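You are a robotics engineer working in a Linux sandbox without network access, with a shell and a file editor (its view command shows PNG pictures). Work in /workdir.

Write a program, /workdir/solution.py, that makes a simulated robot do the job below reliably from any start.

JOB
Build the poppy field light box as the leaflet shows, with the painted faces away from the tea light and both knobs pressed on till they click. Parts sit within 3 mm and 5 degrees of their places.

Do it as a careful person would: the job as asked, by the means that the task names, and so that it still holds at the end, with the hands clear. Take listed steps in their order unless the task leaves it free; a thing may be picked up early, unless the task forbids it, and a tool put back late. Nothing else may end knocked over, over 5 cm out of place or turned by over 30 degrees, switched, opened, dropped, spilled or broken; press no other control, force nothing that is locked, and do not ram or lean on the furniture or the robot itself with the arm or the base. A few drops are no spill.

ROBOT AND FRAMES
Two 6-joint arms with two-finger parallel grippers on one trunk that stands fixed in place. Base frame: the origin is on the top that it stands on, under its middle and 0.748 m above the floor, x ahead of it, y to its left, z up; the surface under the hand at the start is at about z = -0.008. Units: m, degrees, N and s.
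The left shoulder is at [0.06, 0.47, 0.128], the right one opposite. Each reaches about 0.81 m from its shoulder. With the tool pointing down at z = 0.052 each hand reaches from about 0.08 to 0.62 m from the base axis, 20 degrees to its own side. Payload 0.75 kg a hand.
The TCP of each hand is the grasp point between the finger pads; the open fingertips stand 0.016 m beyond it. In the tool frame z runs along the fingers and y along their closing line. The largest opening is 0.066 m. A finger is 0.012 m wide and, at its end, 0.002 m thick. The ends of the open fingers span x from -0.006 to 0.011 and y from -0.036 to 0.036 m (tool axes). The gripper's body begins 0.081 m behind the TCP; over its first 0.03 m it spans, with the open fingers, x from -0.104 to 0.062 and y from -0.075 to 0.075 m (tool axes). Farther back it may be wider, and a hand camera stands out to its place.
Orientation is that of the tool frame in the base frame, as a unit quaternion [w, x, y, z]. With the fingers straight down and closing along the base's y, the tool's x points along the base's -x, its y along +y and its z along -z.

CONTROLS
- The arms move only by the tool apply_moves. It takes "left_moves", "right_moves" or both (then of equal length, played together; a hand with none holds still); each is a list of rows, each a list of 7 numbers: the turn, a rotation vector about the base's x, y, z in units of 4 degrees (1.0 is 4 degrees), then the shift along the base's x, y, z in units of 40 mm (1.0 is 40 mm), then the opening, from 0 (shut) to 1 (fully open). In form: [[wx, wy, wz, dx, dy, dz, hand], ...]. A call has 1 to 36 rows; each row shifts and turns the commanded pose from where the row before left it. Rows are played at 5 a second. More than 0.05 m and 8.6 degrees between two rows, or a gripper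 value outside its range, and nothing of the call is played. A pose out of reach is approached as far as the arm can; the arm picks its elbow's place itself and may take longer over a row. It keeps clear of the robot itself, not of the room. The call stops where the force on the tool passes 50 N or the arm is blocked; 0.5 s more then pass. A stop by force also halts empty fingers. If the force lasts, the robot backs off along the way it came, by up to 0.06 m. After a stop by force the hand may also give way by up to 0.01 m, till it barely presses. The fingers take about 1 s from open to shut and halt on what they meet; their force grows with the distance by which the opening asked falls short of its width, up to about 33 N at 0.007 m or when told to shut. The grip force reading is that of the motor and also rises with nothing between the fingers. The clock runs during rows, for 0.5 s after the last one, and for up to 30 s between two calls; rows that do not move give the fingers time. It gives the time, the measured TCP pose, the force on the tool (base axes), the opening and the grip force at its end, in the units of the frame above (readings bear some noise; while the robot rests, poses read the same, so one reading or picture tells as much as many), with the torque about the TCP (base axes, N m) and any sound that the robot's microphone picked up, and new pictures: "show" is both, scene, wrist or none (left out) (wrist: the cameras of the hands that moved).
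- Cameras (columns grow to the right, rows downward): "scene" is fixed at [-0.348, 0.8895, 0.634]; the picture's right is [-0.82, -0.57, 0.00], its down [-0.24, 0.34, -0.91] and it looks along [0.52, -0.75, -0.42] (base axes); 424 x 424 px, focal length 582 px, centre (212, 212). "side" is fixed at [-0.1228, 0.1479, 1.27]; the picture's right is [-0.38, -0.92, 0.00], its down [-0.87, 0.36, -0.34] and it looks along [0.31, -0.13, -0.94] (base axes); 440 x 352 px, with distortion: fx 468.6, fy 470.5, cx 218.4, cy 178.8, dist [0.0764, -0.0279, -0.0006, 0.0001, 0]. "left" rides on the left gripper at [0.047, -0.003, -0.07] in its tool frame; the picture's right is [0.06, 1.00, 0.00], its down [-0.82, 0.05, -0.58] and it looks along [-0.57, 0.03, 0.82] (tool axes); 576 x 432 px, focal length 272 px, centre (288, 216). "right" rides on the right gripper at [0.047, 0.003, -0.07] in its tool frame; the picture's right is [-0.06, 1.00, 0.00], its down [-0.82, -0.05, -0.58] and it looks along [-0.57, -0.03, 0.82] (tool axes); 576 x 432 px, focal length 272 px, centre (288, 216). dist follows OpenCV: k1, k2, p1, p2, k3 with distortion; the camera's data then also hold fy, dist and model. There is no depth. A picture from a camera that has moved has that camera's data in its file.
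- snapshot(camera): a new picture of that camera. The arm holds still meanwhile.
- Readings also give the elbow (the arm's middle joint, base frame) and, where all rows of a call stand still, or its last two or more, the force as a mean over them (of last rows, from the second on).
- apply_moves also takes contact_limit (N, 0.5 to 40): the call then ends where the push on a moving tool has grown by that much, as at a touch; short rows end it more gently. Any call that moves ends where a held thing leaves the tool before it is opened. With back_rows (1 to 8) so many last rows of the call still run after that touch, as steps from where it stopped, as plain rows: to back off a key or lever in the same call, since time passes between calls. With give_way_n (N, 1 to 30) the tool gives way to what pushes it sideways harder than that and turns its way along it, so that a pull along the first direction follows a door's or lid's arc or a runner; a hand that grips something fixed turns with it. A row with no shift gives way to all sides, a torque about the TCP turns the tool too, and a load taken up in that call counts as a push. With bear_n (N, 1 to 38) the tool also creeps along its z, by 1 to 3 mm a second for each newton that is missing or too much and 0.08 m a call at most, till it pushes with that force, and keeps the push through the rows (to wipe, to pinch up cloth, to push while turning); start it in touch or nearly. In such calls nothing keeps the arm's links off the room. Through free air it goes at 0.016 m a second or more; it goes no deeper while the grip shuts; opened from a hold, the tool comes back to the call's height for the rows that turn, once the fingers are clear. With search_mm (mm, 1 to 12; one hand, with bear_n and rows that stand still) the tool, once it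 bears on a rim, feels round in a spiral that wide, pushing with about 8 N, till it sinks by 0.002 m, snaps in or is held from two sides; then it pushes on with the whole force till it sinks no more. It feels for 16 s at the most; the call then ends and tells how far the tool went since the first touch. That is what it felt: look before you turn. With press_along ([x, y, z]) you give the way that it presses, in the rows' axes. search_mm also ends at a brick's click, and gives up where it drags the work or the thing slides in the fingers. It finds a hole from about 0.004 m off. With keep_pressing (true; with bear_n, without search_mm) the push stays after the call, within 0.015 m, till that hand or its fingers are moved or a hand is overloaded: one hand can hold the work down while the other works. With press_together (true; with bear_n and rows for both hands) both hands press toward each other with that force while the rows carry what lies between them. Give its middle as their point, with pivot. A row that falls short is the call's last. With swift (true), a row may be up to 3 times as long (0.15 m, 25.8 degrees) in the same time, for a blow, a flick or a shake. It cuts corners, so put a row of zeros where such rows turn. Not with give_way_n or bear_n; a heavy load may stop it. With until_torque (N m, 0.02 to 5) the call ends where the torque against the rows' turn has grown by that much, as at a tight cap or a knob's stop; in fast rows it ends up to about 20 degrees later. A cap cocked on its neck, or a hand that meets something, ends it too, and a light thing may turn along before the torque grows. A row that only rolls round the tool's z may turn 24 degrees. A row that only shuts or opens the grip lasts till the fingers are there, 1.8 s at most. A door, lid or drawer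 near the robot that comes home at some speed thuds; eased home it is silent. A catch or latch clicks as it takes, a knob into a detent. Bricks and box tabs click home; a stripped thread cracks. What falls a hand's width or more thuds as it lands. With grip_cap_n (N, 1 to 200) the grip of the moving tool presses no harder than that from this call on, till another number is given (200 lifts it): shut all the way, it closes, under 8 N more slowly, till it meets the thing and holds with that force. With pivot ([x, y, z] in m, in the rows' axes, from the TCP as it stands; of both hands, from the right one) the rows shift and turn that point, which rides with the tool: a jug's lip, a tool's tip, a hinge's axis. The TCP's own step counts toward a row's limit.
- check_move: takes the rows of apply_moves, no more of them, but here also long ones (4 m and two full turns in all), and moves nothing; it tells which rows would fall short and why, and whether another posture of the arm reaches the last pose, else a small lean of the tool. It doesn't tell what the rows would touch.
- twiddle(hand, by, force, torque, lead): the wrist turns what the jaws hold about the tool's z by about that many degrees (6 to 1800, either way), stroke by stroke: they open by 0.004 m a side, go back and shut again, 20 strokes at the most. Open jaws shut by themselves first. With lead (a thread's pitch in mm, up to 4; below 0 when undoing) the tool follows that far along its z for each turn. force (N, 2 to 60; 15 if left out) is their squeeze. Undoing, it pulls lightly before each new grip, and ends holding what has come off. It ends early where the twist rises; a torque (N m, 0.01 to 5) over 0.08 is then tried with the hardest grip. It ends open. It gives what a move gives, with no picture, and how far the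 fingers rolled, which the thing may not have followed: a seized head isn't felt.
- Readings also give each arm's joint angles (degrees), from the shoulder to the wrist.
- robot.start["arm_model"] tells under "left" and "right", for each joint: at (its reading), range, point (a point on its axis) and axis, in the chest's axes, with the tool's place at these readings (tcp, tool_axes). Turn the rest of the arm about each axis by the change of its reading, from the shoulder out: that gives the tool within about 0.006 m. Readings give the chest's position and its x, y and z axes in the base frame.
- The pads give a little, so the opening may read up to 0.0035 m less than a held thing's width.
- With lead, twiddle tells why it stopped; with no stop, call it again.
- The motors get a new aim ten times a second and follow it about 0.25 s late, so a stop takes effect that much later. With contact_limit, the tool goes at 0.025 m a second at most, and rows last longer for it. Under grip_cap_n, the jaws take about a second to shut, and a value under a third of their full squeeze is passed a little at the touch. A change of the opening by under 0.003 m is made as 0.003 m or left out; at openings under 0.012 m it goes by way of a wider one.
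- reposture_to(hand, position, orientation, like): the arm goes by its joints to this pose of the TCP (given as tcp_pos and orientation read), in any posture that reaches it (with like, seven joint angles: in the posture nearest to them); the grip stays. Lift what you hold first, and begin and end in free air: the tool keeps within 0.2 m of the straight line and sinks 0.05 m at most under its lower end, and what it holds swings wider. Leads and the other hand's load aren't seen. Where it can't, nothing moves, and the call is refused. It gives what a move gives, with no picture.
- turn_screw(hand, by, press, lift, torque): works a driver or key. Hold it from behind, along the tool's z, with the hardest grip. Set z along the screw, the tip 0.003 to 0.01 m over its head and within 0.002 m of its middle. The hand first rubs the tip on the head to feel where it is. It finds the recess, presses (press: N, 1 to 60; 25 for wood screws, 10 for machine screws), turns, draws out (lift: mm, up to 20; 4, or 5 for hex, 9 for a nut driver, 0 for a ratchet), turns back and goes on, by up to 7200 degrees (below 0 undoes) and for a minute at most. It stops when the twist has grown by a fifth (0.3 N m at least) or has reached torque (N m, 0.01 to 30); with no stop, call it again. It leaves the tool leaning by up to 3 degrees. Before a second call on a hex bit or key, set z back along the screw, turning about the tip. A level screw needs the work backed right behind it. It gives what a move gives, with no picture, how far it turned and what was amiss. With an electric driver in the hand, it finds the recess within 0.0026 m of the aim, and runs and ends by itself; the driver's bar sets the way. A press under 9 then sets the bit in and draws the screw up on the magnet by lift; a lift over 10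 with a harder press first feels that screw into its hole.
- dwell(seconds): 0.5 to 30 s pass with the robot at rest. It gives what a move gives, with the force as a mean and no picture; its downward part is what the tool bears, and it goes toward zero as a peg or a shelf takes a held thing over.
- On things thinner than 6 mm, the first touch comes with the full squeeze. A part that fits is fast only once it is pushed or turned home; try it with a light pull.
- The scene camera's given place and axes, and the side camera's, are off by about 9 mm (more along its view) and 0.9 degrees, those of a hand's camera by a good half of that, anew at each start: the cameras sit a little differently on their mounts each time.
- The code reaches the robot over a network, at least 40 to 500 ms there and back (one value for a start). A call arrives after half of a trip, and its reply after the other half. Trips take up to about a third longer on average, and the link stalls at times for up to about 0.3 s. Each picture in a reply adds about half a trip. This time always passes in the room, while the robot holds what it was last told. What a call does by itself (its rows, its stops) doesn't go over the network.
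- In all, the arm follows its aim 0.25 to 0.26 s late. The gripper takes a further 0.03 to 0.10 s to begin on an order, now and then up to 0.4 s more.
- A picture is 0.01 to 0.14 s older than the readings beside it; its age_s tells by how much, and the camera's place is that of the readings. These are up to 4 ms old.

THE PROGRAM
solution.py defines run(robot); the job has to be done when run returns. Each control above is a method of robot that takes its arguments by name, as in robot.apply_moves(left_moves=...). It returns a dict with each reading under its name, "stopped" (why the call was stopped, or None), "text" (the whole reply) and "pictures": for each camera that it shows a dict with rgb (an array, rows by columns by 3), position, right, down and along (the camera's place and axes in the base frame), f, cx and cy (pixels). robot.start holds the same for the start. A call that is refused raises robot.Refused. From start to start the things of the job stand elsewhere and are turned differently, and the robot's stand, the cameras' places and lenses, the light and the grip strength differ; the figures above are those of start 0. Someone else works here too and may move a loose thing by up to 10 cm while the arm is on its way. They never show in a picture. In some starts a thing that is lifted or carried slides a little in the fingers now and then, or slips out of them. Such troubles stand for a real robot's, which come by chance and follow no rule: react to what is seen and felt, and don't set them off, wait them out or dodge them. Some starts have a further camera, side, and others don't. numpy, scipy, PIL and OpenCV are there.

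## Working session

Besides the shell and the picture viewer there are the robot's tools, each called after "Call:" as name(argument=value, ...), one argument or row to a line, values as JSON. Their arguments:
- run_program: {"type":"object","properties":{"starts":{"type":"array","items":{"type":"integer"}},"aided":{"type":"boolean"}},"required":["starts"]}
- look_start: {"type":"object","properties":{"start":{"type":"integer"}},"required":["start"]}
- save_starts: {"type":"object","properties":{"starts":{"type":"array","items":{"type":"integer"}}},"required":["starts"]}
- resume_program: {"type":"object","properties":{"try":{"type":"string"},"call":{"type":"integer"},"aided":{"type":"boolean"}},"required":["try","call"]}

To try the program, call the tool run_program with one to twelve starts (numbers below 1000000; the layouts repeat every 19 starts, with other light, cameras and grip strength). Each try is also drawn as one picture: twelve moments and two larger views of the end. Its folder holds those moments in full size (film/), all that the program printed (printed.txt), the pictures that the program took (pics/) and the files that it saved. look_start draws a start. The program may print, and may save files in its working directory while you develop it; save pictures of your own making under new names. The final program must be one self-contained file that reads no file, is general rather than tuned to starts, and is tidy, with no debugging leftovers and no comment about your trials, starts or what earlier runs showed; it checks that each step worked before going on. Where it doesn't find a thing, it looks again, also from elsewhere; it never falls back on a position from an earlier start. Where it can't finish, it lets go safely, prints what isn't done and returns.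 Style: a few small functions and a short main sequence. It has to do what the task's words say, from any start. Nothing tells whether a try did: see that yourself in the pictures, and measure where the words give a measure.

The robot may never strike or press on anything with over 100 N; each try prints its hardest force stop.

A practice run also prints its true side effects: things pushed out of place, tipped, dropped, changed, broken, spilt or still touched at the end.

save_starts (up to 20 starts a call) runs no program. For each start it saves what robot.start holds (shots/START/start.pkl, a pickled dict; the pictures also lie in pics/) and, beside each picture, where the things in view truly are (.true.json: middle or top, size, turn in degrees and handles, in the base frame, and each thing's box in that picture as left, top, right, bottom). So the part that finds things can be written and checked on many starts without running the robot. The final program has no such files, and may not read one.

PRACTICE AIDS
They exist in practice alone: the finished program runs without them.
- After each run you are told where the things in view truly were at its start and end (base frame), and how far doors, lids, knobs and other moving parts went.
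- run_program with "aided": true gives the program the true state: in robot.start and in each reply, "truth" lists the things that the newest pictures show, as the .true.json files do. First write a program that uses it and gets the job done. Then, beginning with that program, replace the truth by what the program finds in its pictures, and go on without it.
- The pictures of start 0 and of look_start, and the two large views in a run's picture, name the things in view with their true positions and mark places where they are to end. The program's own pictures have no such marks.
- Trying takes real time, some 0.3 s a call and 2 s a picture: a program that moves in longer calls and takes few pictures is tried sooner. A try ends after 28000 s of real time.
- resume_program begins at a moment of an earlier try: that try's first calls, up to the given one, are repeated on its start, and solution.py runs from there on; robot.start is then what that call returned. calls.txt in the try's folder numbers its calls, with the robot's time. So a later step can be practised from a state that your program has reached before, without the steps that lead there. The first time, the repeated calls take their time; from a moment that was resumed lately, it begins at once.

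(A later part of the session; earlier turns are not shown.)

```bash
cd /workdir; ls runs/026_start62 runs/026_start62/film; cat > dev/chk26.py <<'E'
import numpy as np
# base, green, red, yellow, purple, blue, wall, wall, roof, light, knob, knob  (x y z yaw, mm)
D={62:"315 8 57 88;380 5 52 88;360 6 52 88;340 8 52 88;320 7 52 88;300 8 52 88;342 87 59 89;338 -73 59 88;340 8 116 88;261 9 21 0;338 -73 123 0;342 87 123 0",
63:"164 -15 57 11;177 -79 52 11;174 -59 52 11;170 -40 52 11;165 -20 52 11;162 0 52 11;248 -24 58 11;91 -55 58 -170;168 -40 115 -169;154 38 21 0;248 -24 122 0;91 -55 122 0",
64:"223 43 53 -12;210 -21 48 -12;213 -2 48 -12;218 18 48 -12;222 38 48 -12;226 57 48 -12;140 35 54 -12;297 2 54 168;218 18 111 -12;234 95 17 0;296 2 119 0;140 35 119 0",
65:"294 -23 57 -84;230 -30 53 -84;250 -28 53 -84;270 -25 53 -84;289 -23 53 -84;310 -22 53 -84;261 53 59 -84;278 -106 59 96;270 -26 116 96;349 -18 21 0;261 53 123 0;278 -106 123 0",
66:"228 16 60 -83;163 8 55 -83;183 11 55 -83;203 13 55 -83;223 16 55 -83;242 18 55 -83;193 92 61 97;213 -66 61 -83;203 14 118 97;281 23 23 0;193 92 125 0;213 -67 125 0",
67:"217 8 60 -90;152 8 55 -90;172 9 55 -90;192 9 55 -90;212 8 55 -90;232 9 55 -90;192 89 61 91;191 -72 61 -90;192 8 118 -90;271 9 24 0;192 88 126 0;192 -72 126 0",
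68:"240 25 57 -101;176 37 53 -101;196 33 53 -100;215 30 53 -101;235 26 53 -101;254 23 53 -101;229 108 59 79;200 -49 59 -101;215 29 116 -101;292 16 21 0;200 -49 123 0;230 108 123 0",
69:"271 35 53 -94;206 40 48 -94;227 39 48 -94;247 38 48 -94;266 36 48 -94;286 34 48 -95;252 117 55 -94;240 -43 55 85;246 37 111 85;325 31 17 0;253 117 119 0;240 -43 119 0",
70:"272 19 58 -173;263 84 53 -173;266 64 53 -173;269 44 53 -173;272 24 53 -173;273 4 53 -173;349 54 59 8;190 33 59 -172;269 43 116 7;279 -34 21 0;190 34 123 0;348 54 123 0",
71:"278 32 61 -100;214 44 56 -101;234 40 56 -100;253 35 56 -100;273 32 56 -100;293 29 56 -100;268 115 62 -100;239 -42 62 80;253 36 119 -100;331 22 24 0;268 115 126 0;239 -43 126 0"}
names="green red yellow purple blue wall wall roof light knob knob".split()
T=[(0,-65,-4.7),(0,-45,-4.7),(0,-25,-4.7),(0,-5,-4.7),(0,15,-4.7),(80,-25,1.4),(80,-25,1.4),(0,-25,58.3),(0,54,-36.3),(80,-25,65.5),(80,-25,65.5)]
def check(D):
  for s,t in D.items():
    a=np.array([list(map(float,r.split())) for r in t.split(';')]); b=a[0]; c,sn=np.cos(np.radians(b[3])),np.sin(np.radians(b[3]))
    R=np.array([[c,sn,0],[-sn,c,0],[0,0,1]]); es=[];ys=[]
    for n,r,tt in zip(names,a[1:],T):
        l=R@(r[:3]-b[:3]); l[0]=abs(l[0]); es.append(np.linalg.norm(l-tt))
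        p=360 if n in names[:5] else 180
        ys.append(0 if n in('light','knob') else abs((r[3]-b[3]+p/2)%p-p/2))
    print(s,'worst %.1f mm (%s), worst turn %.0f deg'%(max(es),names[int(np.argmax(es))],max(ys)))
if __name__=='__main__': check(D)
E
python dev/chk26.py; for n in 62 63 64 65 66 67 68 69 70 71; do echo $n $(cat runs/026_start$n/printed.txt | tr '\n' ' ') $(grep -ci "click\|snap " runs/026_start$n/calls.txt) $(grep -ci thud runs/026_start$n/calls.txt); done; head -5 runs/026_start62/calls.txt
```

```text
runs/026_start62:
calls.txt
film
film.png
pics
printed.txt
solution.py

runs/026_start62/film:
00_0s.png
01_31s.png
02_90s.png
03_131s.png
04_184s.png
05_237s.png
06_328s.png
07_423s.png
08_526s.png
09_651s.png
10_864s.png
11_1030s.png
62 worst 1.1 mm (roof), worst turn 1 deg
63 worst 1.5 mm (red), worst turn 1 deg
64 worst 1.2 mm (red), worst turn 0 deg
65 worst 1.5 mm (light), worst turn 0 deg
66 worst 1.1 mm (roof), worst turn 0 deg
67 worst 1.1 mm (wall), worst turn 1 deg
68 worst 1.9 mm (wall), worst turn 1 deg
69 worst 1.6 mm (yellow), worst turn 1 deg
70 worst 1.2 mm (wall), worst turn 1 deg
71 worst 1.4 mm (yellow), worst turn 1 deg
62 The light box is built. 0 0
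63 The light box is built. 0 0
64 The light box is built. 0 0
65 The light box is built. 0 0
66 The light box is built. 0 0
67 The light box is built. 0 0
68 The light box is built. 0 0
69 The light box is built. 0 0
70 The light box is built. 0 0
71 The light box is built. 0 0
1 1.0 s reposture_to
2 6.2 s apply_moves
3 7.3 s reposture_to
4 11.2 s apply_moves
5 16.0 s apply_moves
```

View /workdir/runs/026_start68/film.png

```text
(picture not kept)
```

Call:
run_program(
  starts=[72,73,74,75,76,77,78,79,80,1234,56789,777001],
)

```text
start 72: the program ran to its end; ended at 1217 s after 474 calls; force stops 0; side effects: none; picture: runs/027_start72/film.png
truly, at the start (base frame, m): grooved base middle [0.249, -0.006, 0.059], turned -108.0 degrees; green grass panel middle [0.401, 0.203, 0.053], turned -92.0 degrees; red poppy panel middle [0.293, 0.206, 0.053], turned -92.0 degrees; yellow wheat panel middle [0.437, 0.201, 0.053], turned -92.0 degrees; purple hill panel middle [0.365, 0.204, 0.053], turned -92.0 degrees; blue sky panel middle [0.329, 0.205, 0.053], turned -92.0 degrees; side wall middle [0.414, -0.178, 0.047], turned -95.0 degrees; side wall middle [0.409, -0.23, 0.047], turned -95.0 degrees; case roof middle [0.271, -0.248, 0.015], turned -95.0 degrees; electric tea light middle [0.422, -0.275, 0.021], turned 158.0 degrees; dark wooden knob middle [0.37, -0.285, 0.015], turned -95.0 degrees; dark wooden knob middle [0.385, -0.356, 0.012], turned -22.0 degrees; case parts board middle [0.339, -0.254, 0.005], turned -95.0 degrees; cut-out board middle [0.365, 0.204, 0.006], turned -92.0 degrees; light box leaflet middle [0.602, -0.038, 0.129], turned -95.0 degrees; napkin middle [0.416, -0.473, 0.024], its own corners [[0.439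, -0.395, -0.001], [0.509, -0.531, 0.004], [0.372, -0.572, -0.003], [0.289, -0.416, -0.003]], 31% lying open
truly, at the end (base frame, m): grooved base middle [0.25, -0.005, 0.059], turned -108.0 degrees; green grass panel middle [0.188, 0.015, 0.055], turned -108.0 degrees; red poppy panel middle [0.207, 0.009, 0.055], turned -108.0 degrees; yellow wheat panel middle [0.226, 0.003, 0.055], turned -107.0 degrees; purple hill panel middle [0.244, -0.004, 0.055], turned -107.0 degrees; blue sky panel middle [0.264, -0.009, 0.055], turned -108.0 degrees; side wall middle [0.25, 0.079, 0.061], turned -107.0 degrees; side wall middle [0.202, -0.074, 0.061], turned -108.0 degrees; case roof middle [0.226, 0.002, 0.118], turned -107.0 degrees; electric tea light middle [0.302, -0.021, 0.023], turned 28.0 degrees; dark wooden knob middle [0.25, 0.079, 0.125], turned 155.0 degrees; dark wooden knob middle [0.202, -0.074, 0.125], turned 9.0 degrees; case parts board middle [0.339, -0.254, 0.005], turned -95.0 degrees; yellow t-shirt middle [0.474, 0.412, 0.019], its own corners (two of the hem, then the upper outer ends) [[0.442, 0.367, -0.002], [0.418, 0.43, -0.002], [0.449, 0.462, -0.003], [0.534, 0.327, -0.002]], the middle of its top edge [0.469, 0.442, 0.026], 29% lying open; napkin middle [0.416, -0.473, 0.024], its own corners [[0.439, -0.395, -0.001], [0.509, -0.531, 0.004], [0.372, -0.572, -0.003], [0.289, -0.416, -0.003]], 30% lying open; cut-out board middle [0.364, 0.204, 0.006], turned -92.0 degrees
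The light box is built.

start 73: the program ran to its end; ended at 1164 s after 471 calls; force stops 0; side effects: none; picture: runs/027_start73/film.png
truly, at the start (base frame, m): grooved base middle [0.308, 0.006, 0.059], turned -84.0 degrees; green grass panel middle [0.344, 0.223, 0.052], turned -87.0 degrees; red poppy panel middle [0.236, 0.218, 0.052], turned -87.0 degrees; yellow wheat panel middle [0.379, 0.225, 0.052], turned -87.0 degrees; purple hill panel middle [0.308, 0.221, 0.052], turned -87.0 degrees; blue sky panel middle [0.272, 0.22, 0.052], turned -87.0 degrees; side wall middle [0.421, -0.139, 0.046], turned -84.0 degrees; side wall middle [0.426, -0.191, 0.046], turned -84.0 degrees; case roof middle [0.294, -0.234, 0.014], turned -84.0 degrees; electric tea light middle [0.475, -0.292, 0.02], turned -74.0 degrees; dark wooden knob middle [0.398, -0.252, 0.014], turned -84.0 degrees; dark wooden knob middle [0.403, -0.305, 0.014], turned -84.0 degrees; cut-out board middle [0.308, 0.221, 0.005], turned -87.0 degrees; case parts board middle [0.361, -0.227, 0.004], turned -84.0 degrees; light box leaflet middle [0.579, 0.061, 0.128], turned -85.0 degrees; napkin middle [0.478, -0.428, 0.023], its own corners [[0.486, -0.348, -0.002], [0.58, -0.468, 0.003], [0.453, -0.533, -0.004], [0.343, -0.396, -0.004]], 31% lying open
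truly, at the end (base frame, m): grooved base middle [0.308, 0.006, 0.059], turned -84.0 degrees; green grass panel middle [0.243, -0.001, 0.054], turned -84.0 degrees; red poppy panel middle [0.263, 0.002, 0.054], turned -84.0 degrees; yellow wheat panel middle [0.283, 0.003, 0.054], turned -84.0 degrees; purple hill panel middle [0.303, 0.006, 0.054], turned -84.0 degrees; blue sky panel middle [0.322, 0.007, 0.054], turned -84.0 degrees; side wall middle [0.274, 0.083, 0.06], turned -84.0 degrees; side wall middle [0.29, -0.077, 0.06], turned -83.0 degrees; case roof middle [0.283, 0.004, 0.117], turned 96.0 degrees; electric tea light middle [0.36, 0.01, 0.022], turned 103.0 degrees; dark wooden knob middle [0.291, -0.077, 0.124], turned 70.0 degrees; dark wooden knob middle [0.275, 0.083, 0.124], turned 91.0 degrees; yellow t-shirt middle [0.369, 0.452, 0.018], its own corners (two of the hem, then the upper outer ends) [[0.346, 0.402, -0.003], [0.31, 0.459, -0.003], [0.335, 0.497, -0.003], [0.444, 0.38, -0.003]], the middle of its top edge [0.358, 0.48, 0.026], 29% lying open; napkin middle [0.478, -0.428, 0.023], its own corners [[0.486, -0.348, -0.002], [0.58, -0.468, 0.003], [0.453, -0.533, -0.004], [0.343, -0.396, -0.004]], 31% lying open; cut-out board middle [0.308, 0.221, 0.005], turned -87.0 degrees; case parts board middle [0.361, -0.228, 0.004], turned -84.0 degrees
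The light box is built.

start 74: the program ran to its end; ended at 1109 s after 406 calls; force stops 0; side effects: none; picture: runs/027_start74/film.png
truly, at the start (base frame, m): grooved base middle [0.293, -0.039, 0.059], turned -95.0 degrees; green grass panel middle [0.342, 0.179, 0.053], turned -89.0 degrees; red poppy panel middle [0.234, 0.177, 0.053], turned -89.0 degrees; yellow wheat panel middle [0.378, 0.18, 0.053], turned -89.0 degrees; purple hill panel middle [0.306, 0.178, 0.053], turned -89.0 degrees; blue sky panel middle [0.27, 0.178, 0.053], turned -89.0 degrees; side wall middle [0.389, -0.191, 0.047], turned -89.0 degrees; side wall middle [0.39, -0.243, 0.047], turned -89.0 degrees; case roof middle [0.254, -0.275, 0.015], turned -89.0 degrees; electric tea light middle [0.417, -0.327, 0.021], turned -89.0 degrees; dark wooden knob middle [0.356, -0.301, 0.015], turned -89.0 degrees; dark wooden knob middle [0.355, -0.36, 0.012], turned -110.0 degrees; case parts board middle [0.322, -0.274, 0.005], turned -89.0 degrees; cut-out board middle [0.306, 0.178, 0.006], turned -89.0 degrees; light box leaflet middle [0.563, -0.033, 0.129], turned -89.0 degrees; napkin middle [0.421, -0.484, 0.024], its own corners [[0.436, -0.404, -0.001], [0.52, -0.532, 0.004], [0.388, -0.587, -0.003], [0.29, -0.44, -0.003]], 31% lying open
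truly, at the end (base frame, m): grooved base middle [0.293, -0.037, 0.059], turned -95.0 degrees; green grass panel middle [0.228, -0.031, 0.055], turned -96.0 degrees; red poppy panel middle [0.248, -0.033, 0.055], turned -96.0 degrees; yellow wheat panel middle [0.268, -0.034, 0.055], turned -95.0 degrees; purple hill panel middle [0.288, -0.037, 0.055], turned -95.0 degrees; blue sky panel middle [0.308, -0.038, 0.055], turned -95.0 degrees; side wall middle [0.276, 0.045, 0.061], turned -96.0 degrees; side wall middle [0.26, -0.115, 0.061], turned -95.0 degrees; case roof middle [0.268, -0.034, 0.118], turned 84.0 degrees; electric tea light middle [0.347, -0.042, 0.023], turned -64.0 degrees; dark wooden knob middle [0.276, 0.045, 0.125], turned 75.0 degrees; dark wooden knob middle [0.26, -0.114, 0.125], turned -34.0 degrees; yellow t-shirt middle [0.387, 0.402, 0.019], its own corners (two of the hem, then the upper outer ends) [[0.36, 0.354, -0.002], [0.329, 0.414, -0.002], [0.357, 0.45, -0.003], [0.455, 0.325, -0.002]], the middle of its top edge [0.379, 0.431, 0.026], 29% lying open; case parts board middle [0.322, -0.274, 0.005], turned -89.0 degrees; napkin middle [0.421, -0.484, 0.024], its own corners [[0.436, -0.404, -0.001], [0.52, -0.532, 0.004], [0.388, -0.587, -0.003], [0.29, -0.44, -0.003]], 31% lying open; cut-out board middle [0.305, 0.178, 0.006], turned -89.0 degrees
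The light box is built.

start 75: the program ran to its end; ended at 1007 s after 415 calls; force stops 0; side effects: none; picture: runs/027_start75/film.png
truly, at the start (base frame, m): grooved base middle [0.291, 0.004, 0.059], turned -3.0 degrees; green grass panel middle [0.273, 0.228, 0.052], turned -96.0 degrees; red poppy panel middle [0.166, 0.24, 0.052], turned -96.0 degrees; yellow wheat panel middle [0.309, 0.224, 0.052], turned -96.0 degrees; purple hill panel middle [0.237, 0.232, 0.052], turned -96.0 degrees; blue sky panel middle [0.201, 0.236, 0.052], turned -96.0 degrees; side wall middle [0.346, -0.136, 0.046], turned -87.0 degrees; side wall middle [0.349, -0.188, 0.046], turned -87.0 degrees; case roof middle [0.215, -0.226, 0.014], turned -87.0 degrees; electric tea light middle [0.393, -0.304, 0.02], turned 162.0 degrees; dark wooden knob middle [0.319, -0.248, 0.014], turned -87.0 degrees; dark wooden knob middle [0.322, -0.302, 0.014], turned -87.0 degrees; light box leaflet middle [0.514, 0.029, 0.129], turned -87.0 degrees; cut-out board middle [0.237, 0.232, 0.005], turned -96.0 degrees; case parts board middle [0.283, -0.222, 0.004], turned -87.0 degrees; napkin middle [0.391, -0.427, 0.023], its own corners [[0.403, -0.347, -0.002], [0.492, -0.471, 0.003], [0.362, -0.531, -0.004], [0.258, -0.39, -0.003]], 31% lying open
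truly, at the end (base frame, m): grooved base middle [0.291, 0.004, 0.059], turned -3.0 degrees; green grass panel middle [0.287, -0.061, 0.054], turned -3.0 degrees; red poppy panel middle [0.29, -0.041, 0.054], turned -3.0 degrees; yellow wheat panel middle [0.291, -0.021, 0.054], turned -3.0 degrees; purple hill panel middle [0.292, -0.001, 0.054], turned -3.0 degrees; blue sky panel middle [0.293, 0.019, 0.054], turned -3.0 degrees; side wall middle [0.21, -0.017, 0.06], turned 177.0 degrees; side wall middle [0.369, -0.026, 0.06], turned -3.0 degrees; case roof middle [0.29, -0.021, 0.117], turned -3.0 degrees; electric tea light middle [0.294, 0.057, 0.022], turned -60.0 degrees; dark wooden knob middle [0.21, -0.017, 0.124], turned 110.0 degrees; dark wooden knob middle [0.37, -0.025, 0.124], turned 13.0 degrees; napkin middle [0.391, -0.427, 0.023], its own corners [[0.403, -0.347, -0.002], [0.492, -0.471, 0.003], [0.362, -0.531, -0.004], [0.258, -0.39, -0.003]], 31% lying open; yellow t-shirt middle [0.319, 0.456, 0.018], its own corners (two of the hem, then the upper outer ends) [[0.294, 0.407, -0.003], [0.261, 0.466, -0.002], [0.288, 0.503, -0.003], [0.391, 0.382, -0.003]], the middle of its top edge [0.31, 0.485, 0.026], 29% lying open; case parts board middle [0.283, -0.222, 0.004], turned -87.0 degrees; cut-out board middle [0.237, 0.232, 0.005], turned -96.0 degrees
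The light box is built.

start 76: the program ran to its end; ended at 1048 s after 442 calls; force stops 0; side effects: none; picture: runs/027_start76/film.png
truly, at the start (base frame, m): grooved base middle [0.262, 0.016, 0.055], turned -85.0 degrees; green grass panel middle [0.294, 0.231, 0.048], turned -85.0 degrees; red poppy panel middle [0.186, 0.221, 0.048], turned -85.0 degrees; yellow wheat panel middle [0.33, 0.234, 0.048], turned -85.0 degrees; purple hill panel middle [0.258, 0.227, 0.048], turned -85.0 degrees; blue sky panel middle [0.222, 0.224, 0.048], turned -85.0 degrees; side wall middle [0.358, -0.13, 0.042], turned -88.0 degrees; side wall middle [0.36, -0.182, 0.042], turned -88.0 degrees; case roof middle [0.225, -0.217, 0.01], turned -88.0 degrees; electric tea light middle [0.389, -0.266, 0.016], turned -88.0 degrees; dark wooden knob middle [0.353, -0.217, 0.007], turned 97.0 degrees; dark wooden knob middle [0.33, -0.295, 0.01], turned -88.0 degrees; cut-out board middle [0.258, 0.227, 0.001], turned -85.0 degrees; light box leaflet middle [0.532, 0.031, 0.124], turned -89.0 degrees; case parts board middle [0.293, -0.215, 0.0], turned -88.0 degrees; napkin middle [0.397, -0.422, 0.019], its own corners [[0.41, -0.343, -0.006], [0.497, -0.468, -0.001], [0.366, -0.526, -0.008], [0.265, -0.382, -0.008]], 31% lying open
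truly, at the end (base frame, m): grooved base middle [0.263, 0.012, 0.055], turned -86.0 degrees; green grass panel middle [0.198, 0.007, 0.05], turned -86.0 degrees; red poppy panel middle [0.218, 0.009, 0.05], turned -85.0 degrees; yellow wheat panel middle [0.238, 0.009, 0.05], turned -86.0 degrees; purple hill panel middle [0.257, 0.012, 0.05], turned -85.0 degrees; blue sky panel middle [0.278, 0.014, 0.05], turned -85.0 degrees; side wall middle [0.231, 0.089, 0.056], turned -86.0 degrees; side wall middle [0.245, -0.069, 0.056], turned -86.0 degrees; case roof middle [0.238, 0.011, 0.113], turned 95.0 degrees; electric tea light middle [0.316, 0.016, 0.018], turned 128.0 degrees; dark wooden knob middle [0.244, -0.07, 0.12], turned -82.0 degrees; dark wooden knob middle [0.231, 0.09, 0.12], turned 65.0 degrees; napkin middle [0.397, -0.422, 0.019], its own corners [[0.41, -0.343, -0.006], [0.497, -0.468, -0.001], [0.366, -0.526, -0.008], [0.265, -0.382, -0.008]], 31% lying open; yellow t-shirt middle [0.343, 0.463, 0.014], its own corners (two of the hem, then the upper outer ends) [[0.317, 0.414, -0.007], [0.285, 0.474, -0.007], [0.312, 0.51, -0.007], [0.414, 0.387, -0.007]], the middle of its top edge [0.334, 0.491, 0.022], 29% lying open; case parts board middle [0.29, -0.215, 0.0], turned -88.0 degrees; cut-out board middle [0.258, 0.227, 0.001], turned -85.0 degrees
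The light box is built.

start 77: the program ran to its end; ended at 1063 s after 412 calls; force stops 0; side effects: none; picture: runs/027_start77/film.png
truly, at the start (base frame, m): grooved base middle [0.19, 0.002, 0.053], turned -97.0 degrees; green grass panel middle [0.317, 0.211, 0.046], turned -97.0 degrees; red poppy panel middle [0.21, 0.224, 0.046], turned -97.0 degrees; yellow wheat panel middle [0.353, 0.206, 0.046], turned -97.0 degrees; purple hill panel middle [0.281, 0.215, 0.046], turned -97.0 degrees; blue sky panel middle [0.246, 0.22, 0.046], turned -97.0 degrees; side wall middle [0.316, -0.166, 0.04], turned -97.0 degrees; side wall middle [0.31, -0.218, 0.04], turned -97.0 degrees; case roof middle [0.171, -0.232, 0.009], turned -97.0 degrees; electric tea light middle [0.326, -0.305, 0.015], turned -97.0 degrees; dark wooden knob middle [0.251, -0.263, 0.006], turned 105.0 degrees; dark wooden knob middle [0.263, -0.325, 0.009], turned -97.0 degrees; light box leaflet middle [0.513, -0.006, 0.123], turned -97.0 degrees; cut-out board middle [0.281, 0.215, -0.001], turned -97.0 degrees; case parts board middle [0.239, -0.24, -0.002], turned -97.0 degrees; napkin middle [0.309, -0.461, 0.018], its own corners [[0.335, -0.384, -0.008], [0.401, -0.522, -0.003], [0.263, -0.558, -0.01], [0.185, -0.4, -0.009]], 31% lying open
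truly, at the end (base frame, m): grooved base middle [0.19, 0.005, 0.053], turned -97.0 degrees; green grass panel middle [0.125, 0.013, 0.048], turned -97.0 degrees; red poppy panel middle [0.145, 0.01, 0.048], turned -97.0 degrees; yellow wheat panel middle [0.165, 0.008, 0.048], turned -97.0 degrees; purple hill panel middle [0.185, 0.005, 0.048], turned -97.0 degrees; blue sky panel middle [0.204, 0.003, 0.048], turned -97.0 degrees; side wall middle [0.175, 0.087, 0.054], turned -97.0 degrees; side wall middle [0.156, -0.071, 0.054], turned -97.0 degrees; case roof middle [0.165, 0.007, 0.111], turned -97.0 degrees; electric tea light middle [0.243, -0.001, 0.017], turned -114.0 degrees; dark wooden knob middle [0.156, -0.072, 0.119], turned -81.0 degrees; dark wooden knob middle [0.174, 0.087, 0.119], turned 86.0 degrees; yellow t-shirt middle [0.392, 0.422, 0.012], its own corners (two of the hem, then the upper outer ends) [[0.36, 0.378, -0.008], [0.337, 0.442, -0.008], [0.369, 0.473, -0.009], [0.45, 0.336, -0.009]], the middle of its top edge [0.388, 0.452, 0.02], 29% lying open; napkin middle [0.309, -0.461, 0.018], its own corners [[0.335, -0.384, -0.008], [0.401, -0.522, -0.003], [0.263, -0.558, -0.01], [0.185, -0.4, -0.009]], 31% lying open; cut-out board middle [0.282, 0.215, -0.001], turned -97.0 degrees; case parts board middle [0.239, -0.239, -0.002], turned -97.0 degrees
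The light box is built.

start 78: the program ran to its end; ended at 1042 s after 408 calls; force stops 0; side effects: none; picture: runs/027_start78/film.png
truly, at the start (base frame, m): grooved base middle [0.262, -0.038, 0.061], turned 0.0 degrees; green grass panel middle [0.356, 0.171, 0.054], turned -98.0 degrees; red poppy panel middle [0.249, 0.186, 0.054], turned -98.0 degrees; yellow wheat panel middle [0.392, 0.166, 0.054], turned -98.0 degrees; purple hill panel middle [0.321, 0.176, 0.054], turned -98.0 degrees; blue sky panel middle [0.285, 0.181, 0.054], turned -98.0 degrees; side wall middle [0.365, -0.19, 0.048], turned -96.0 degrees; side wall middle [0.359, -0.242, 0.048], turned -96.0 degrees; case roof middle [0.22, -0.256, 0.016], turned -96.0 degrees; electric tea light middle [0.358, -0.299, 0.022], turned -61.0 degrees; dark wooden knob middle [0.305, -0.311, 0.013], turned -173.0 degrees; dark wooden knob middle [0.312, -0.349, 0.016], turned -96.0 degrees; cut-out board middle [0.321, 0.176, 0.007], turned -98.0 degrees; case parts board middle [0.288, -0.264, 0.006], turned -96.0 degrees; light box leaflet middle [0.56, -0.046, 0.13], turned -95.0 degrees; napkin middle [0.36, -0.485, 0.025], its own corners [[0.384, -0.408, 0.0], [0.451, -0.545, 0.005], [0.314, -0.582, -0.002], [0.234, -0.425, -0.002]], 31% lying open
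truly, at the end (base frame, m): grooved base middle [0.263, -0.039, 0.061], turned 0.0 degrees; green grass panel middle [0.263, -0.104, 0.056], turned 0.0 degrees; red poppy panel middle [0.262, -0.084, 0.056], turned 0.0 degrees; yellow wheat panel middle [0.264, -0.064, 0.056], turned 0.0 degrees; purple hill panel middle [0.263, -0.044, 0.056], turned 0.0 degrees; blue sky panel middle [0.264, -0.024, 0.056], turned 0.0 degrees; side wall middle [0.343, -0.064, 0.062], turned 0.0 degrees; side wall middle [0.184, -0.065, 0.062], turned -180.0 degrees; case roof middle [0.263, -0.063, 0.119], turned 0.0 degrees; electric tea light middle [0.263, 0.015, 0.024], turned -50.0 degrees; dark wooden knob middle [0.183, -0.064, 0.126], turned -16.0 degrees; dark wooden knob middle [0.343, -0.064, 0.126], turned -17.0 degrees; yellow t-shirt middle [0.437, 0.399, 0.02], its own corners (two of the hem, then the upper outer ends) [[0.405, 0.355, -0.001], [0.381, 0.418, -0.001], [0.414, 0.45, -0.001], [0.496, 0.313, -0.001]], the middle of its top edge [0.433, 0.428, 0.028], 29% lying open; case parts board middle [0.288, -0.264, 0.006], turned -96.0 degrees; napkin middle [0.36, -0.485, 0.025], its own corners [[0.384, -0.408, 0.0], [0.451, -0.545, 0.005], [0.314, -0.582, -0.002], [0.234, -0.425, -0.002]], 31% lying open; cut-out board middle [0.321, 0.176, 0.007], turned -98.0 degrees
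The light box is built.

start 79: the program ran to its end; ended at 992 s after 384 calls; force stops 0; side effects: none; picture: runs/027_start79/film.png
truly, at the start (base frame, m): grooved base middle [0.181, -0.007, 0.061], turned 169.0 degrees; green grass panel middle [0.282, 0.203, 0.054], turned -89.0 degrees; red poppy panel middle [0.174, 0.201, 0.054], turned -89.0 degrees; yellow wheat panel middle [0.318, 0.204, 0.054], turned -89.0 degrees; purple hill panel middle [0.246, 0.202, 0.054], turned -89.0 degrees; blue sky panel middle [0.21, 0.202, 0.054], turned -89.0 degrees; side wall middle [0.342, -0.166, 0.048], turned -89.0 degrees; side wall middle [0.343, -0.218, 0.048], turned -89.0 degrees; case roof middle [0.208, -0.25, 0.016], turned -89.0 degrees; electric tea light middle [0.371, -0.302, 0.022], turned -89.0 degrees; dark wooden knob middle [0.31, -0.276, 0.016], turned -89.0 degrees; dark wooden knob middle [0.312, -0.33, 0.016], turned -89.0 degrees; napkin middle [0.376, -0.458, 0.025], its own corners [[0.391, -0.379, 0.0], [0.475, -0.506, 0.005], [0.344, -0.561, -0.002], [0.244, -0.416, -0.001]], 31% lying open; light box leaflet middle [0.519, -0.053, 0.131], turned -89.0 degrees; case parts board middle [0.276, -0.249, 0.006], turned -89.0 degrees; cut-out board middle [0.246, 0.202, 0.007], turned -89.0 degrees
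truly, at the end (base frame, m): grooved base middle [0.276, -0.001, 0.061], turned 167.0 degrees; green grass panel middle [0.291, 0.062, 0.056], turned 166.0 degrees; red poppy panel middle [0.287, 0.043, 0.056], turned 167.0 degrees; yellow wheat panel middle [0.282, 0.023, 0.056], turned 166.0 degrees; purple hill panel middle [0.278, 0.004, 0.056], turned 167.0 degrees; blue sky panel middle [0.273, -0.016, 0.056], turned 167.0 degrees; side wall middle [0.203, 0.042, 0.062], turned 166.0 degrees; side wall middle [0.359, 0.004, 0.062], turned -13.0 degrees; case roof middle [0.282, 0.024, 0.119], turned -13.0 degrees; electric tea light middle [0.263, -0.054, 0.024], turned 139.0 degrees; dark wooden knob middle [0.204, 0.042, 0.126], turned -144.0 degrees; dark wooden knob middle [0.36, 0.005, 0.126], turned 77.0 degrees; yellow t-shirt middle [0.336, 0.428, 0.02], its own corners (two of the hem, then the upper outer ends) [[0.309, 0.379, -0.001], [0.278, 0.439, 0.0], [0.306, 0.475, -0.001], [0.405, 0.35, -0.001]], the middle of its top edge [0.328, 0.456, 0.028], 29% lying open; napkin middle [0.376, -0.458, 0.025], its own corners [[0.391, -0.379, 0.0], [0.475, -0.506, 0.005], [0.344, -0.561, -0.002], [0.244, -0.416, -0.001]], 31% lying open; case parts board middle [0.276, -0.249, 0.006], turned -89.0 degrees; cut-out board middle [0.246, 0.202, 0.007], turned -89.0 degrees
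The light box is built.

start 80: the program ran to its end; ended at 1128 s after 417 calls; force stops 0; side effects: none; picture: runs/027_start80/film.png
truly, at the start (base frame, m): grooved base middle [0.184, 0.004, 0.055], turned -167.0 degrees; green grass panel middle [0.294, 0.211, 0.048], turned -95.0 degrees; red poppy panel middle [0.186, 0.22, 0.048], turned -95.0 degrees; yellow wheat panel middle [0.33, 0.208, 0.048], turned -95.0 degrees; purple hill panel middle [0.258, 0.214, 0.048], turned -95.0 degrees; blue sky panel middle [0.222, 0.217, 0.048], turned -95.0 degrees; side wall middle [0.31, -0.164, 0.042], turned -95.0 degrees; side wall middle [0.306, -0.216, 0.042], turned -95.0 degrees; case roof middle [0.168, -0.235, 0.01], turned -95.0 degrees; electric tea light middle [0.338, -0.289, 0.016], turned 30.0 degrees; dark wooden knob middle [0.266, -0.289, 0.007], turned 160.0 degrees; dark wooden knob middle [0.26, -0.25, 0.007], turned 112.0 degrees; cut-out board middle [0.258, 0.214, 0.001], turned -95.0 degrees; light box leaflet middle [0.499, -0.025, 0.124], turned -95.0 degrees; case parts board middle [0.236, -0.24, 0.0], turned -95.0 degrees; yellow t-shirt middle [0.366, 0.426, 0.014], its own corners (two of the hem, then the upper outer ends) [[0.335, 0.381, -0.007], [0.31, 0.444, -0.007], [0.341, 0.476, -0.007], [0.427, 0.342, -0.007]], the middle of its top edge [0.361, 0.456, 0.022], 29% lying open
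truly, at the end (base frame, m): grooved base middle [0.184, 0.005, 0.055], turned -167.0 degrees; green grass panel middle [0.169, 0.068, 0.05], turned -167.0 degrees; red poppy panel middle [0.173, 0.049, 0.05], turned -167.0 degrees; yellow wheat panel middle [0.178, 0.029, 0.05], turned -167.0 degrees; purple hill panel middle [0.182, 0.009, 0.05], turned -167.0 degrees; blue sky panel middle [0.186, -0.01, 0.05], turned -167.0 degrees; side wall middle [0.256, 0.048, 0.056], turned 13.0 degrees; side wall middle [0.1, 0.01, 0.056], turned -167.0 degrees; case roof middle [0.177, 0.03, 0.113], turned -167.0 degrees; electric tea light middle [0.197, -0.048, 0.018], turned -39.0 degrees; dark wooden knob middle [0.256, 0.047, 0.12], turned -44.0 degrees; dark wooden knob middle [0.1, 0.011, 0.12], turned -49.0 degrees; yellow t-shirt middle [0.366, 0.426, 0.014], its own corners (two of the hem, then the upper outer ends) [[0.335, 0.381, -0.007], [0.31, 0.444, -0.007], [0.341, 0.476, -0.007], [0.427, 0.342, -0.007]], the middle of its top edge [0.361, 0.456, 0.022], 29% lying open; napkin middle [0.314, -0.459, 0.019], its own corners [[0.337, -0.381, -0.006], [0.407, -0.516, -0.001], [0.271, -0.558, -0.008], [0.187, -0.403, -0.007]], 31% lying open; case parts board middle [0.236, -0.24, 0.0], turned -95.0 degrees; cut-out board middle [0.258, 0.214, 0.001], turned -95.0 degrees
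The light box is built.

start 1234: the program ran to its end; ended at 1775 s after 625 calls; force stops 0; side effects: none; picture: runs/027_start1234/film.png
truly, at the start (base frame, m): grooved base middle [0.291, 0.004, 0.059], turned -3.0 degrees; green grass panel middle [0.273, 0.228, 0.052], turned -96.0 degrees; red poppy panel middle [0.166, 0.24, 0.052], turned -96.0 degrees; yellow wheat panel middle [0.309, 0.224, 0.052], turned -96.0 degrees; purple hill panel middle [0.237, 0.232, 0.052], turned -96.0 degrees; blue sky panel middle [0.201, 0.236, 0.052], turned -96.0 degrees; side wall middle [0.346, -0.136, 0.046], turned -87.0 degrees; side wall middle [0.349, -0.188, 0.046], turned -87.0 degrees; case roof middle [0.215, -0.226, 0.014], turned -87.0 degrees; electric tea light middle [0.393, -0.304, 0.02], turned 162.0 degrees; dark wooden knob middle [0.319, -0.248, 0.014], turned -87.0 degrees; dark wooden knob middle [0.322, -0.302, 0.014], turned -87.0 degrees; light box leaflet middle [0.514, 0.029, 0.129], turned -87.0 degrees; napkin middle [0.391, -0.427, 0.023], its own corners [[0.403, -0.347, -0.002], [0.492, -0.471, 0.003], [0.362, -0.531, -0.004], [0.258, -0.39, -0.003]], 31% lying open; case parts board middle [0.283, -0.222, 0.004], turned -87.0 degrees; cut-out board middle [0.237, 0.232, 0.005], turned -96.0 degrees
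truly, at the end (base frame, m): grooved base middle [0.291, 0.004, 0.059], turned -3.0 degrees; green grass panel middle [0.269, 0.228, 0.052], turned -96.0 degrees; red poppy panel middle [0.166, 0.24, 0.052], turned -96.0 degrees; yellow wheat panel middle [0.29, 0.231, 0.059], turned -96.0 degrees; purple hill panel middle [0.291, -0.001, 0.054], turned -3.0 degrees; blue sky panel middle [0.292, 0.022, 0.054], turned -3.0 degrees; side wall middle [0.346, -0.136, 0.046], turned -87.0 degrees; side wall middle [0.349, -0.188, 0.046], turned -87.0 degrees; case roof middle [0.215, -0.226, 0.014], turned -87.0 degrees; electric tea light middle [0.294, 0.057, 0.022], turned -98.0 degrees; dark wooden knob middle [0.319, -0.248, 0.014], turned -87.0 degrees; dark wooden knob middle [0.322, -0.302, 0.014], turned -87.0 degrees; napkin middle [0.391, -0.427, 0.023], its own corners [[0.403, -0.347, -0.002], [0.492, -0.471, 0.003], [0.362, -0.531, -0.004], [0.258, -0.39, -0.003]], 31% lying open; yellow t-shirt middle [0.319, 0.456, 0.018], its own corners (two of the hem, then the upper outer ends) [[0.294, 0.407, -0.003], [0.261, 0.466, -0.002], [0.288, 0.503, -0.003], [0.391, 0.382, -0.003]], the middle of its top edge [0.31, 0.485, 0.026], 29% lying open; case parts board middle [0.283, -0.222, 0.004], turned -87.0 degrees; cut-out board middle [0.237, 0.232, 0.005], turned -96.0 degrees
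Not done: the yellow panel is not fitted (the yellow panel was not found), nor are the parts after it

start 56789: the program ran to its end; ended at 1030 s after 435 calls; force stops 0; side effects: none; picture: runs/027_start56789/film.png
truly, at the start (base frame, m): grooved base middle [0.293, -0.039, 0.059], turned -95.0 degrees; green grass panel middle [0.342, 0.179, 0.053], turned -89.0 degrees; red poppy panel middle [0.234, 0.177, 0.053], turned -89.0 degrees; yellow wheat panel middle [0.378, 0.18, 0.053], turned -89.0 degrees; purple hill panel middle [0.306, 0.178, 0.053], turned -89.0 degrees; blue sky panel middle [0.27, 0.178, 0.053], turned -89.0 degrees; side wall middle [0.389, -0.191, 0.047], turned -89.0 degrees; side wall middle [0.39, -0.243, 0.047], turned -89.0 degrees; case roof middle [0.254, -0.275, 0.015], turned -89.0 degrees; electric tea light middle [0.417, -0.327, 0.021], turned -89.0 degrees; dark wooden knob middle [0.356, -0.301, 0.015], turned -89.0 degrees; dark wooden knob middle [0.355, -0.36, 0.012], turned -110.0 degrees; case parts board middle [0.322, -0.274, 0.005], turned -89.0 degrees; cut-out board middle [0.306, 0.178, 0.006], turned -89.0 degrees; light box leaflet middle [0.563, -0.033, 0.129], turned -89.0 degrees; napkin middle [0.421, -0.484, 0.024], its own corners [[0.436, -0.404, -0.001], [0.52, -0.532, 0.004], [0.388, -0.587, -0.003], [0.29, -0.44, -0.003]], 31% lying open
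truly, at the end (base frame, m): grooved base middle [0.293, -0.037, 0.059], turned -95.0 degrees; green grass panel middle [0.228, -0.031, 0.055], turned -95.0 degrees; red poppy panel middle [0.248, -0.034, 0.055], turned -95.0 degrees; yellow wheat panel middle [0.268, -0.035, 0.055], turned -95.0 degrees; purple hill panel middle [0.288, -0.037, 0.055], turned -95.0 degrees; blue sky panel middle [0.308, -0.04, 0.055], turned -95.0 degrees; side wall middle [0.275, 0.045, 0.061], turned -95.0 degrees; side wall middle [0.261, -0.115, 0.061], turned -95.0 degrees; case roof middle [0.269, -0.035, 0.118], turned 85.0 degrees; electric tea light middle [0.347, -0.042, 0.023], turned -105.0 degrees; dark wooden knob middle [0.275, 0.044, 0.125], turned 74.0 degrees; dark wooden knob middle [0.261, -0.115, 0.125], turned -31.0 degrees; yellow t-shirt middle [0.387, 0.402, 0.019], its own corners (two of the hem, then the upper outer ends) [[0.36, 0.354, -0.002], [0.329, 0.414, -0.002], [0.357, 0.45, -0.003], [0.455, 0.325, -0.002]], the middle of its top edge [0.379, 0.431, 0.026], 29% lying open; case parts board middle [0.322, -0.274, 0.005], turned -89.0 degrees; napkin middle [0.421, -0.484, 0.024], its own corners [[0.436, -0.404, -0.001], [0.52, -0.532, 0.004], [0.388, -0.587, -0.003], [0.29, -0.44, -0.003]], 31% lying open; cut-out board middle [0.306, 0.178, 0.006], turned -89.0 degrees
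The light box is built.

start 777001: the program ran to its end; ended at 1028 s after 429 calls; force stops 0; side effects: none; picture: runs/027_start777001/film.png
truly, at the start (base frame, m): grooved base middle [0.249, -0.006, 0.059], turned -108.0 degrees; green grass panel middle [0.401, 0.202, 0.053], turned -92.0 degrees; red poppy panel middle [0.293, 0.206, 0.053], turned -92.0 degrees; yellow wheat panel middle [0.437, 0.201, 0.053], turned -92.0 degrees; purple hill panel middle [0.365, 0.204, 0.053], turned -92.0 degrees; blue sky panel middle [0.329, 0.205, 0.053], turned -92.0 degrees; side wall middle [0.414, -0.178, 0.047], turned -95.0 degrees; side wall middle [0.409, -0.23, 0.047], turned -95.0 degrees; case roof middle [0.271, -0.248, 0.015], turned -95.0 degrees; electric tea light middle [0.422, -0.276, 0.021], turned 158.0 degrees; dark wooden knob middle [0.37, -0.285, 0.015], turned -95.0 degrees; dark wooden knob middle [0.385, -0.356, 0.012], turned -22.0 degrees; cut-out board middle [0.365, 0.204, 0.006], turned -92.0 degrees; case parts board middle [0.339, -0.254, 0.005], turned -95.0 degrees; light box leaflet middle [0.602, -0.038, 0.129], turned -95.0 degrees; napkin middle [0.415, -0.473, 0.024], its own corners [[0.439, -0.396, -0.001], [0.508, -0.531, 0.004], [0.371, -0.572, -0.003], [0.289, -0.416, -0.003]], 31% lying open
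truly, at the end (base frame, m): grooved base middle [0.25, -0.004, 0.059], turned -108.0 degrees; green grass panel middle [0.189, 0.016, 0.055], turned -108.0 degrees; red poppy panel middle [0.208, 0.01, 0.055], turned -108.0 degrees; yellow wheat panel middle [0.227, 0.005, 0.055], turned -107.0 degrees; purple hill panel middle [0.245, -0.003, 0.055], turned -108.0 degrees; blue sky panel middle [0.265, -0.008, 0.055], turned -108.0 degrees; side wall middle [0.251, 0.08, 0.061], turned 73.0 degrees; side wall middle [0.202, -0.073, 0.061], turned 72.0 degrees; case roof middle [0.227, 0.004, 0.118], turned 72.0 degrees; electric tea light middle [0.302, -0.021, 0.023], turned -105.0 degrees; dark wooden knob middle [0.251, 0.08, 0.125], turned 39.0 degrees; dark wooden knob middle [0.202, -0.072, 0.125], turned 12.0 degrees; case parts board middle [0.339, -0.254, 0.005], turned -95.0 degrees; yellow t-shirt middle [0.474, 0.412, 0.019], its own corners (two of the hem, then the upper outer ends) [[0.442, 0.367, -0.002], [0.418, 0.43, -0.002], [0.45, 0.462, -0.003], [0.534, 0.327, -0.002]], the middle of its top edge [0.469, 0.441, 0.026], 29% lying open; napkin middle [0.415, -0.473, 0.024], its own corners [[0.439, -0.396, -0.001], [0.508, -0.531, 0.004], [0.371, -0.572, -0.003], [0.289, -0.416, -0.003]], 30% lying open; cut-out board middle [0.365, 0.204, 0.006], turned -92.0 degrees
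The light box is built.
```

View /workdir/runs/027_start1234/film.png

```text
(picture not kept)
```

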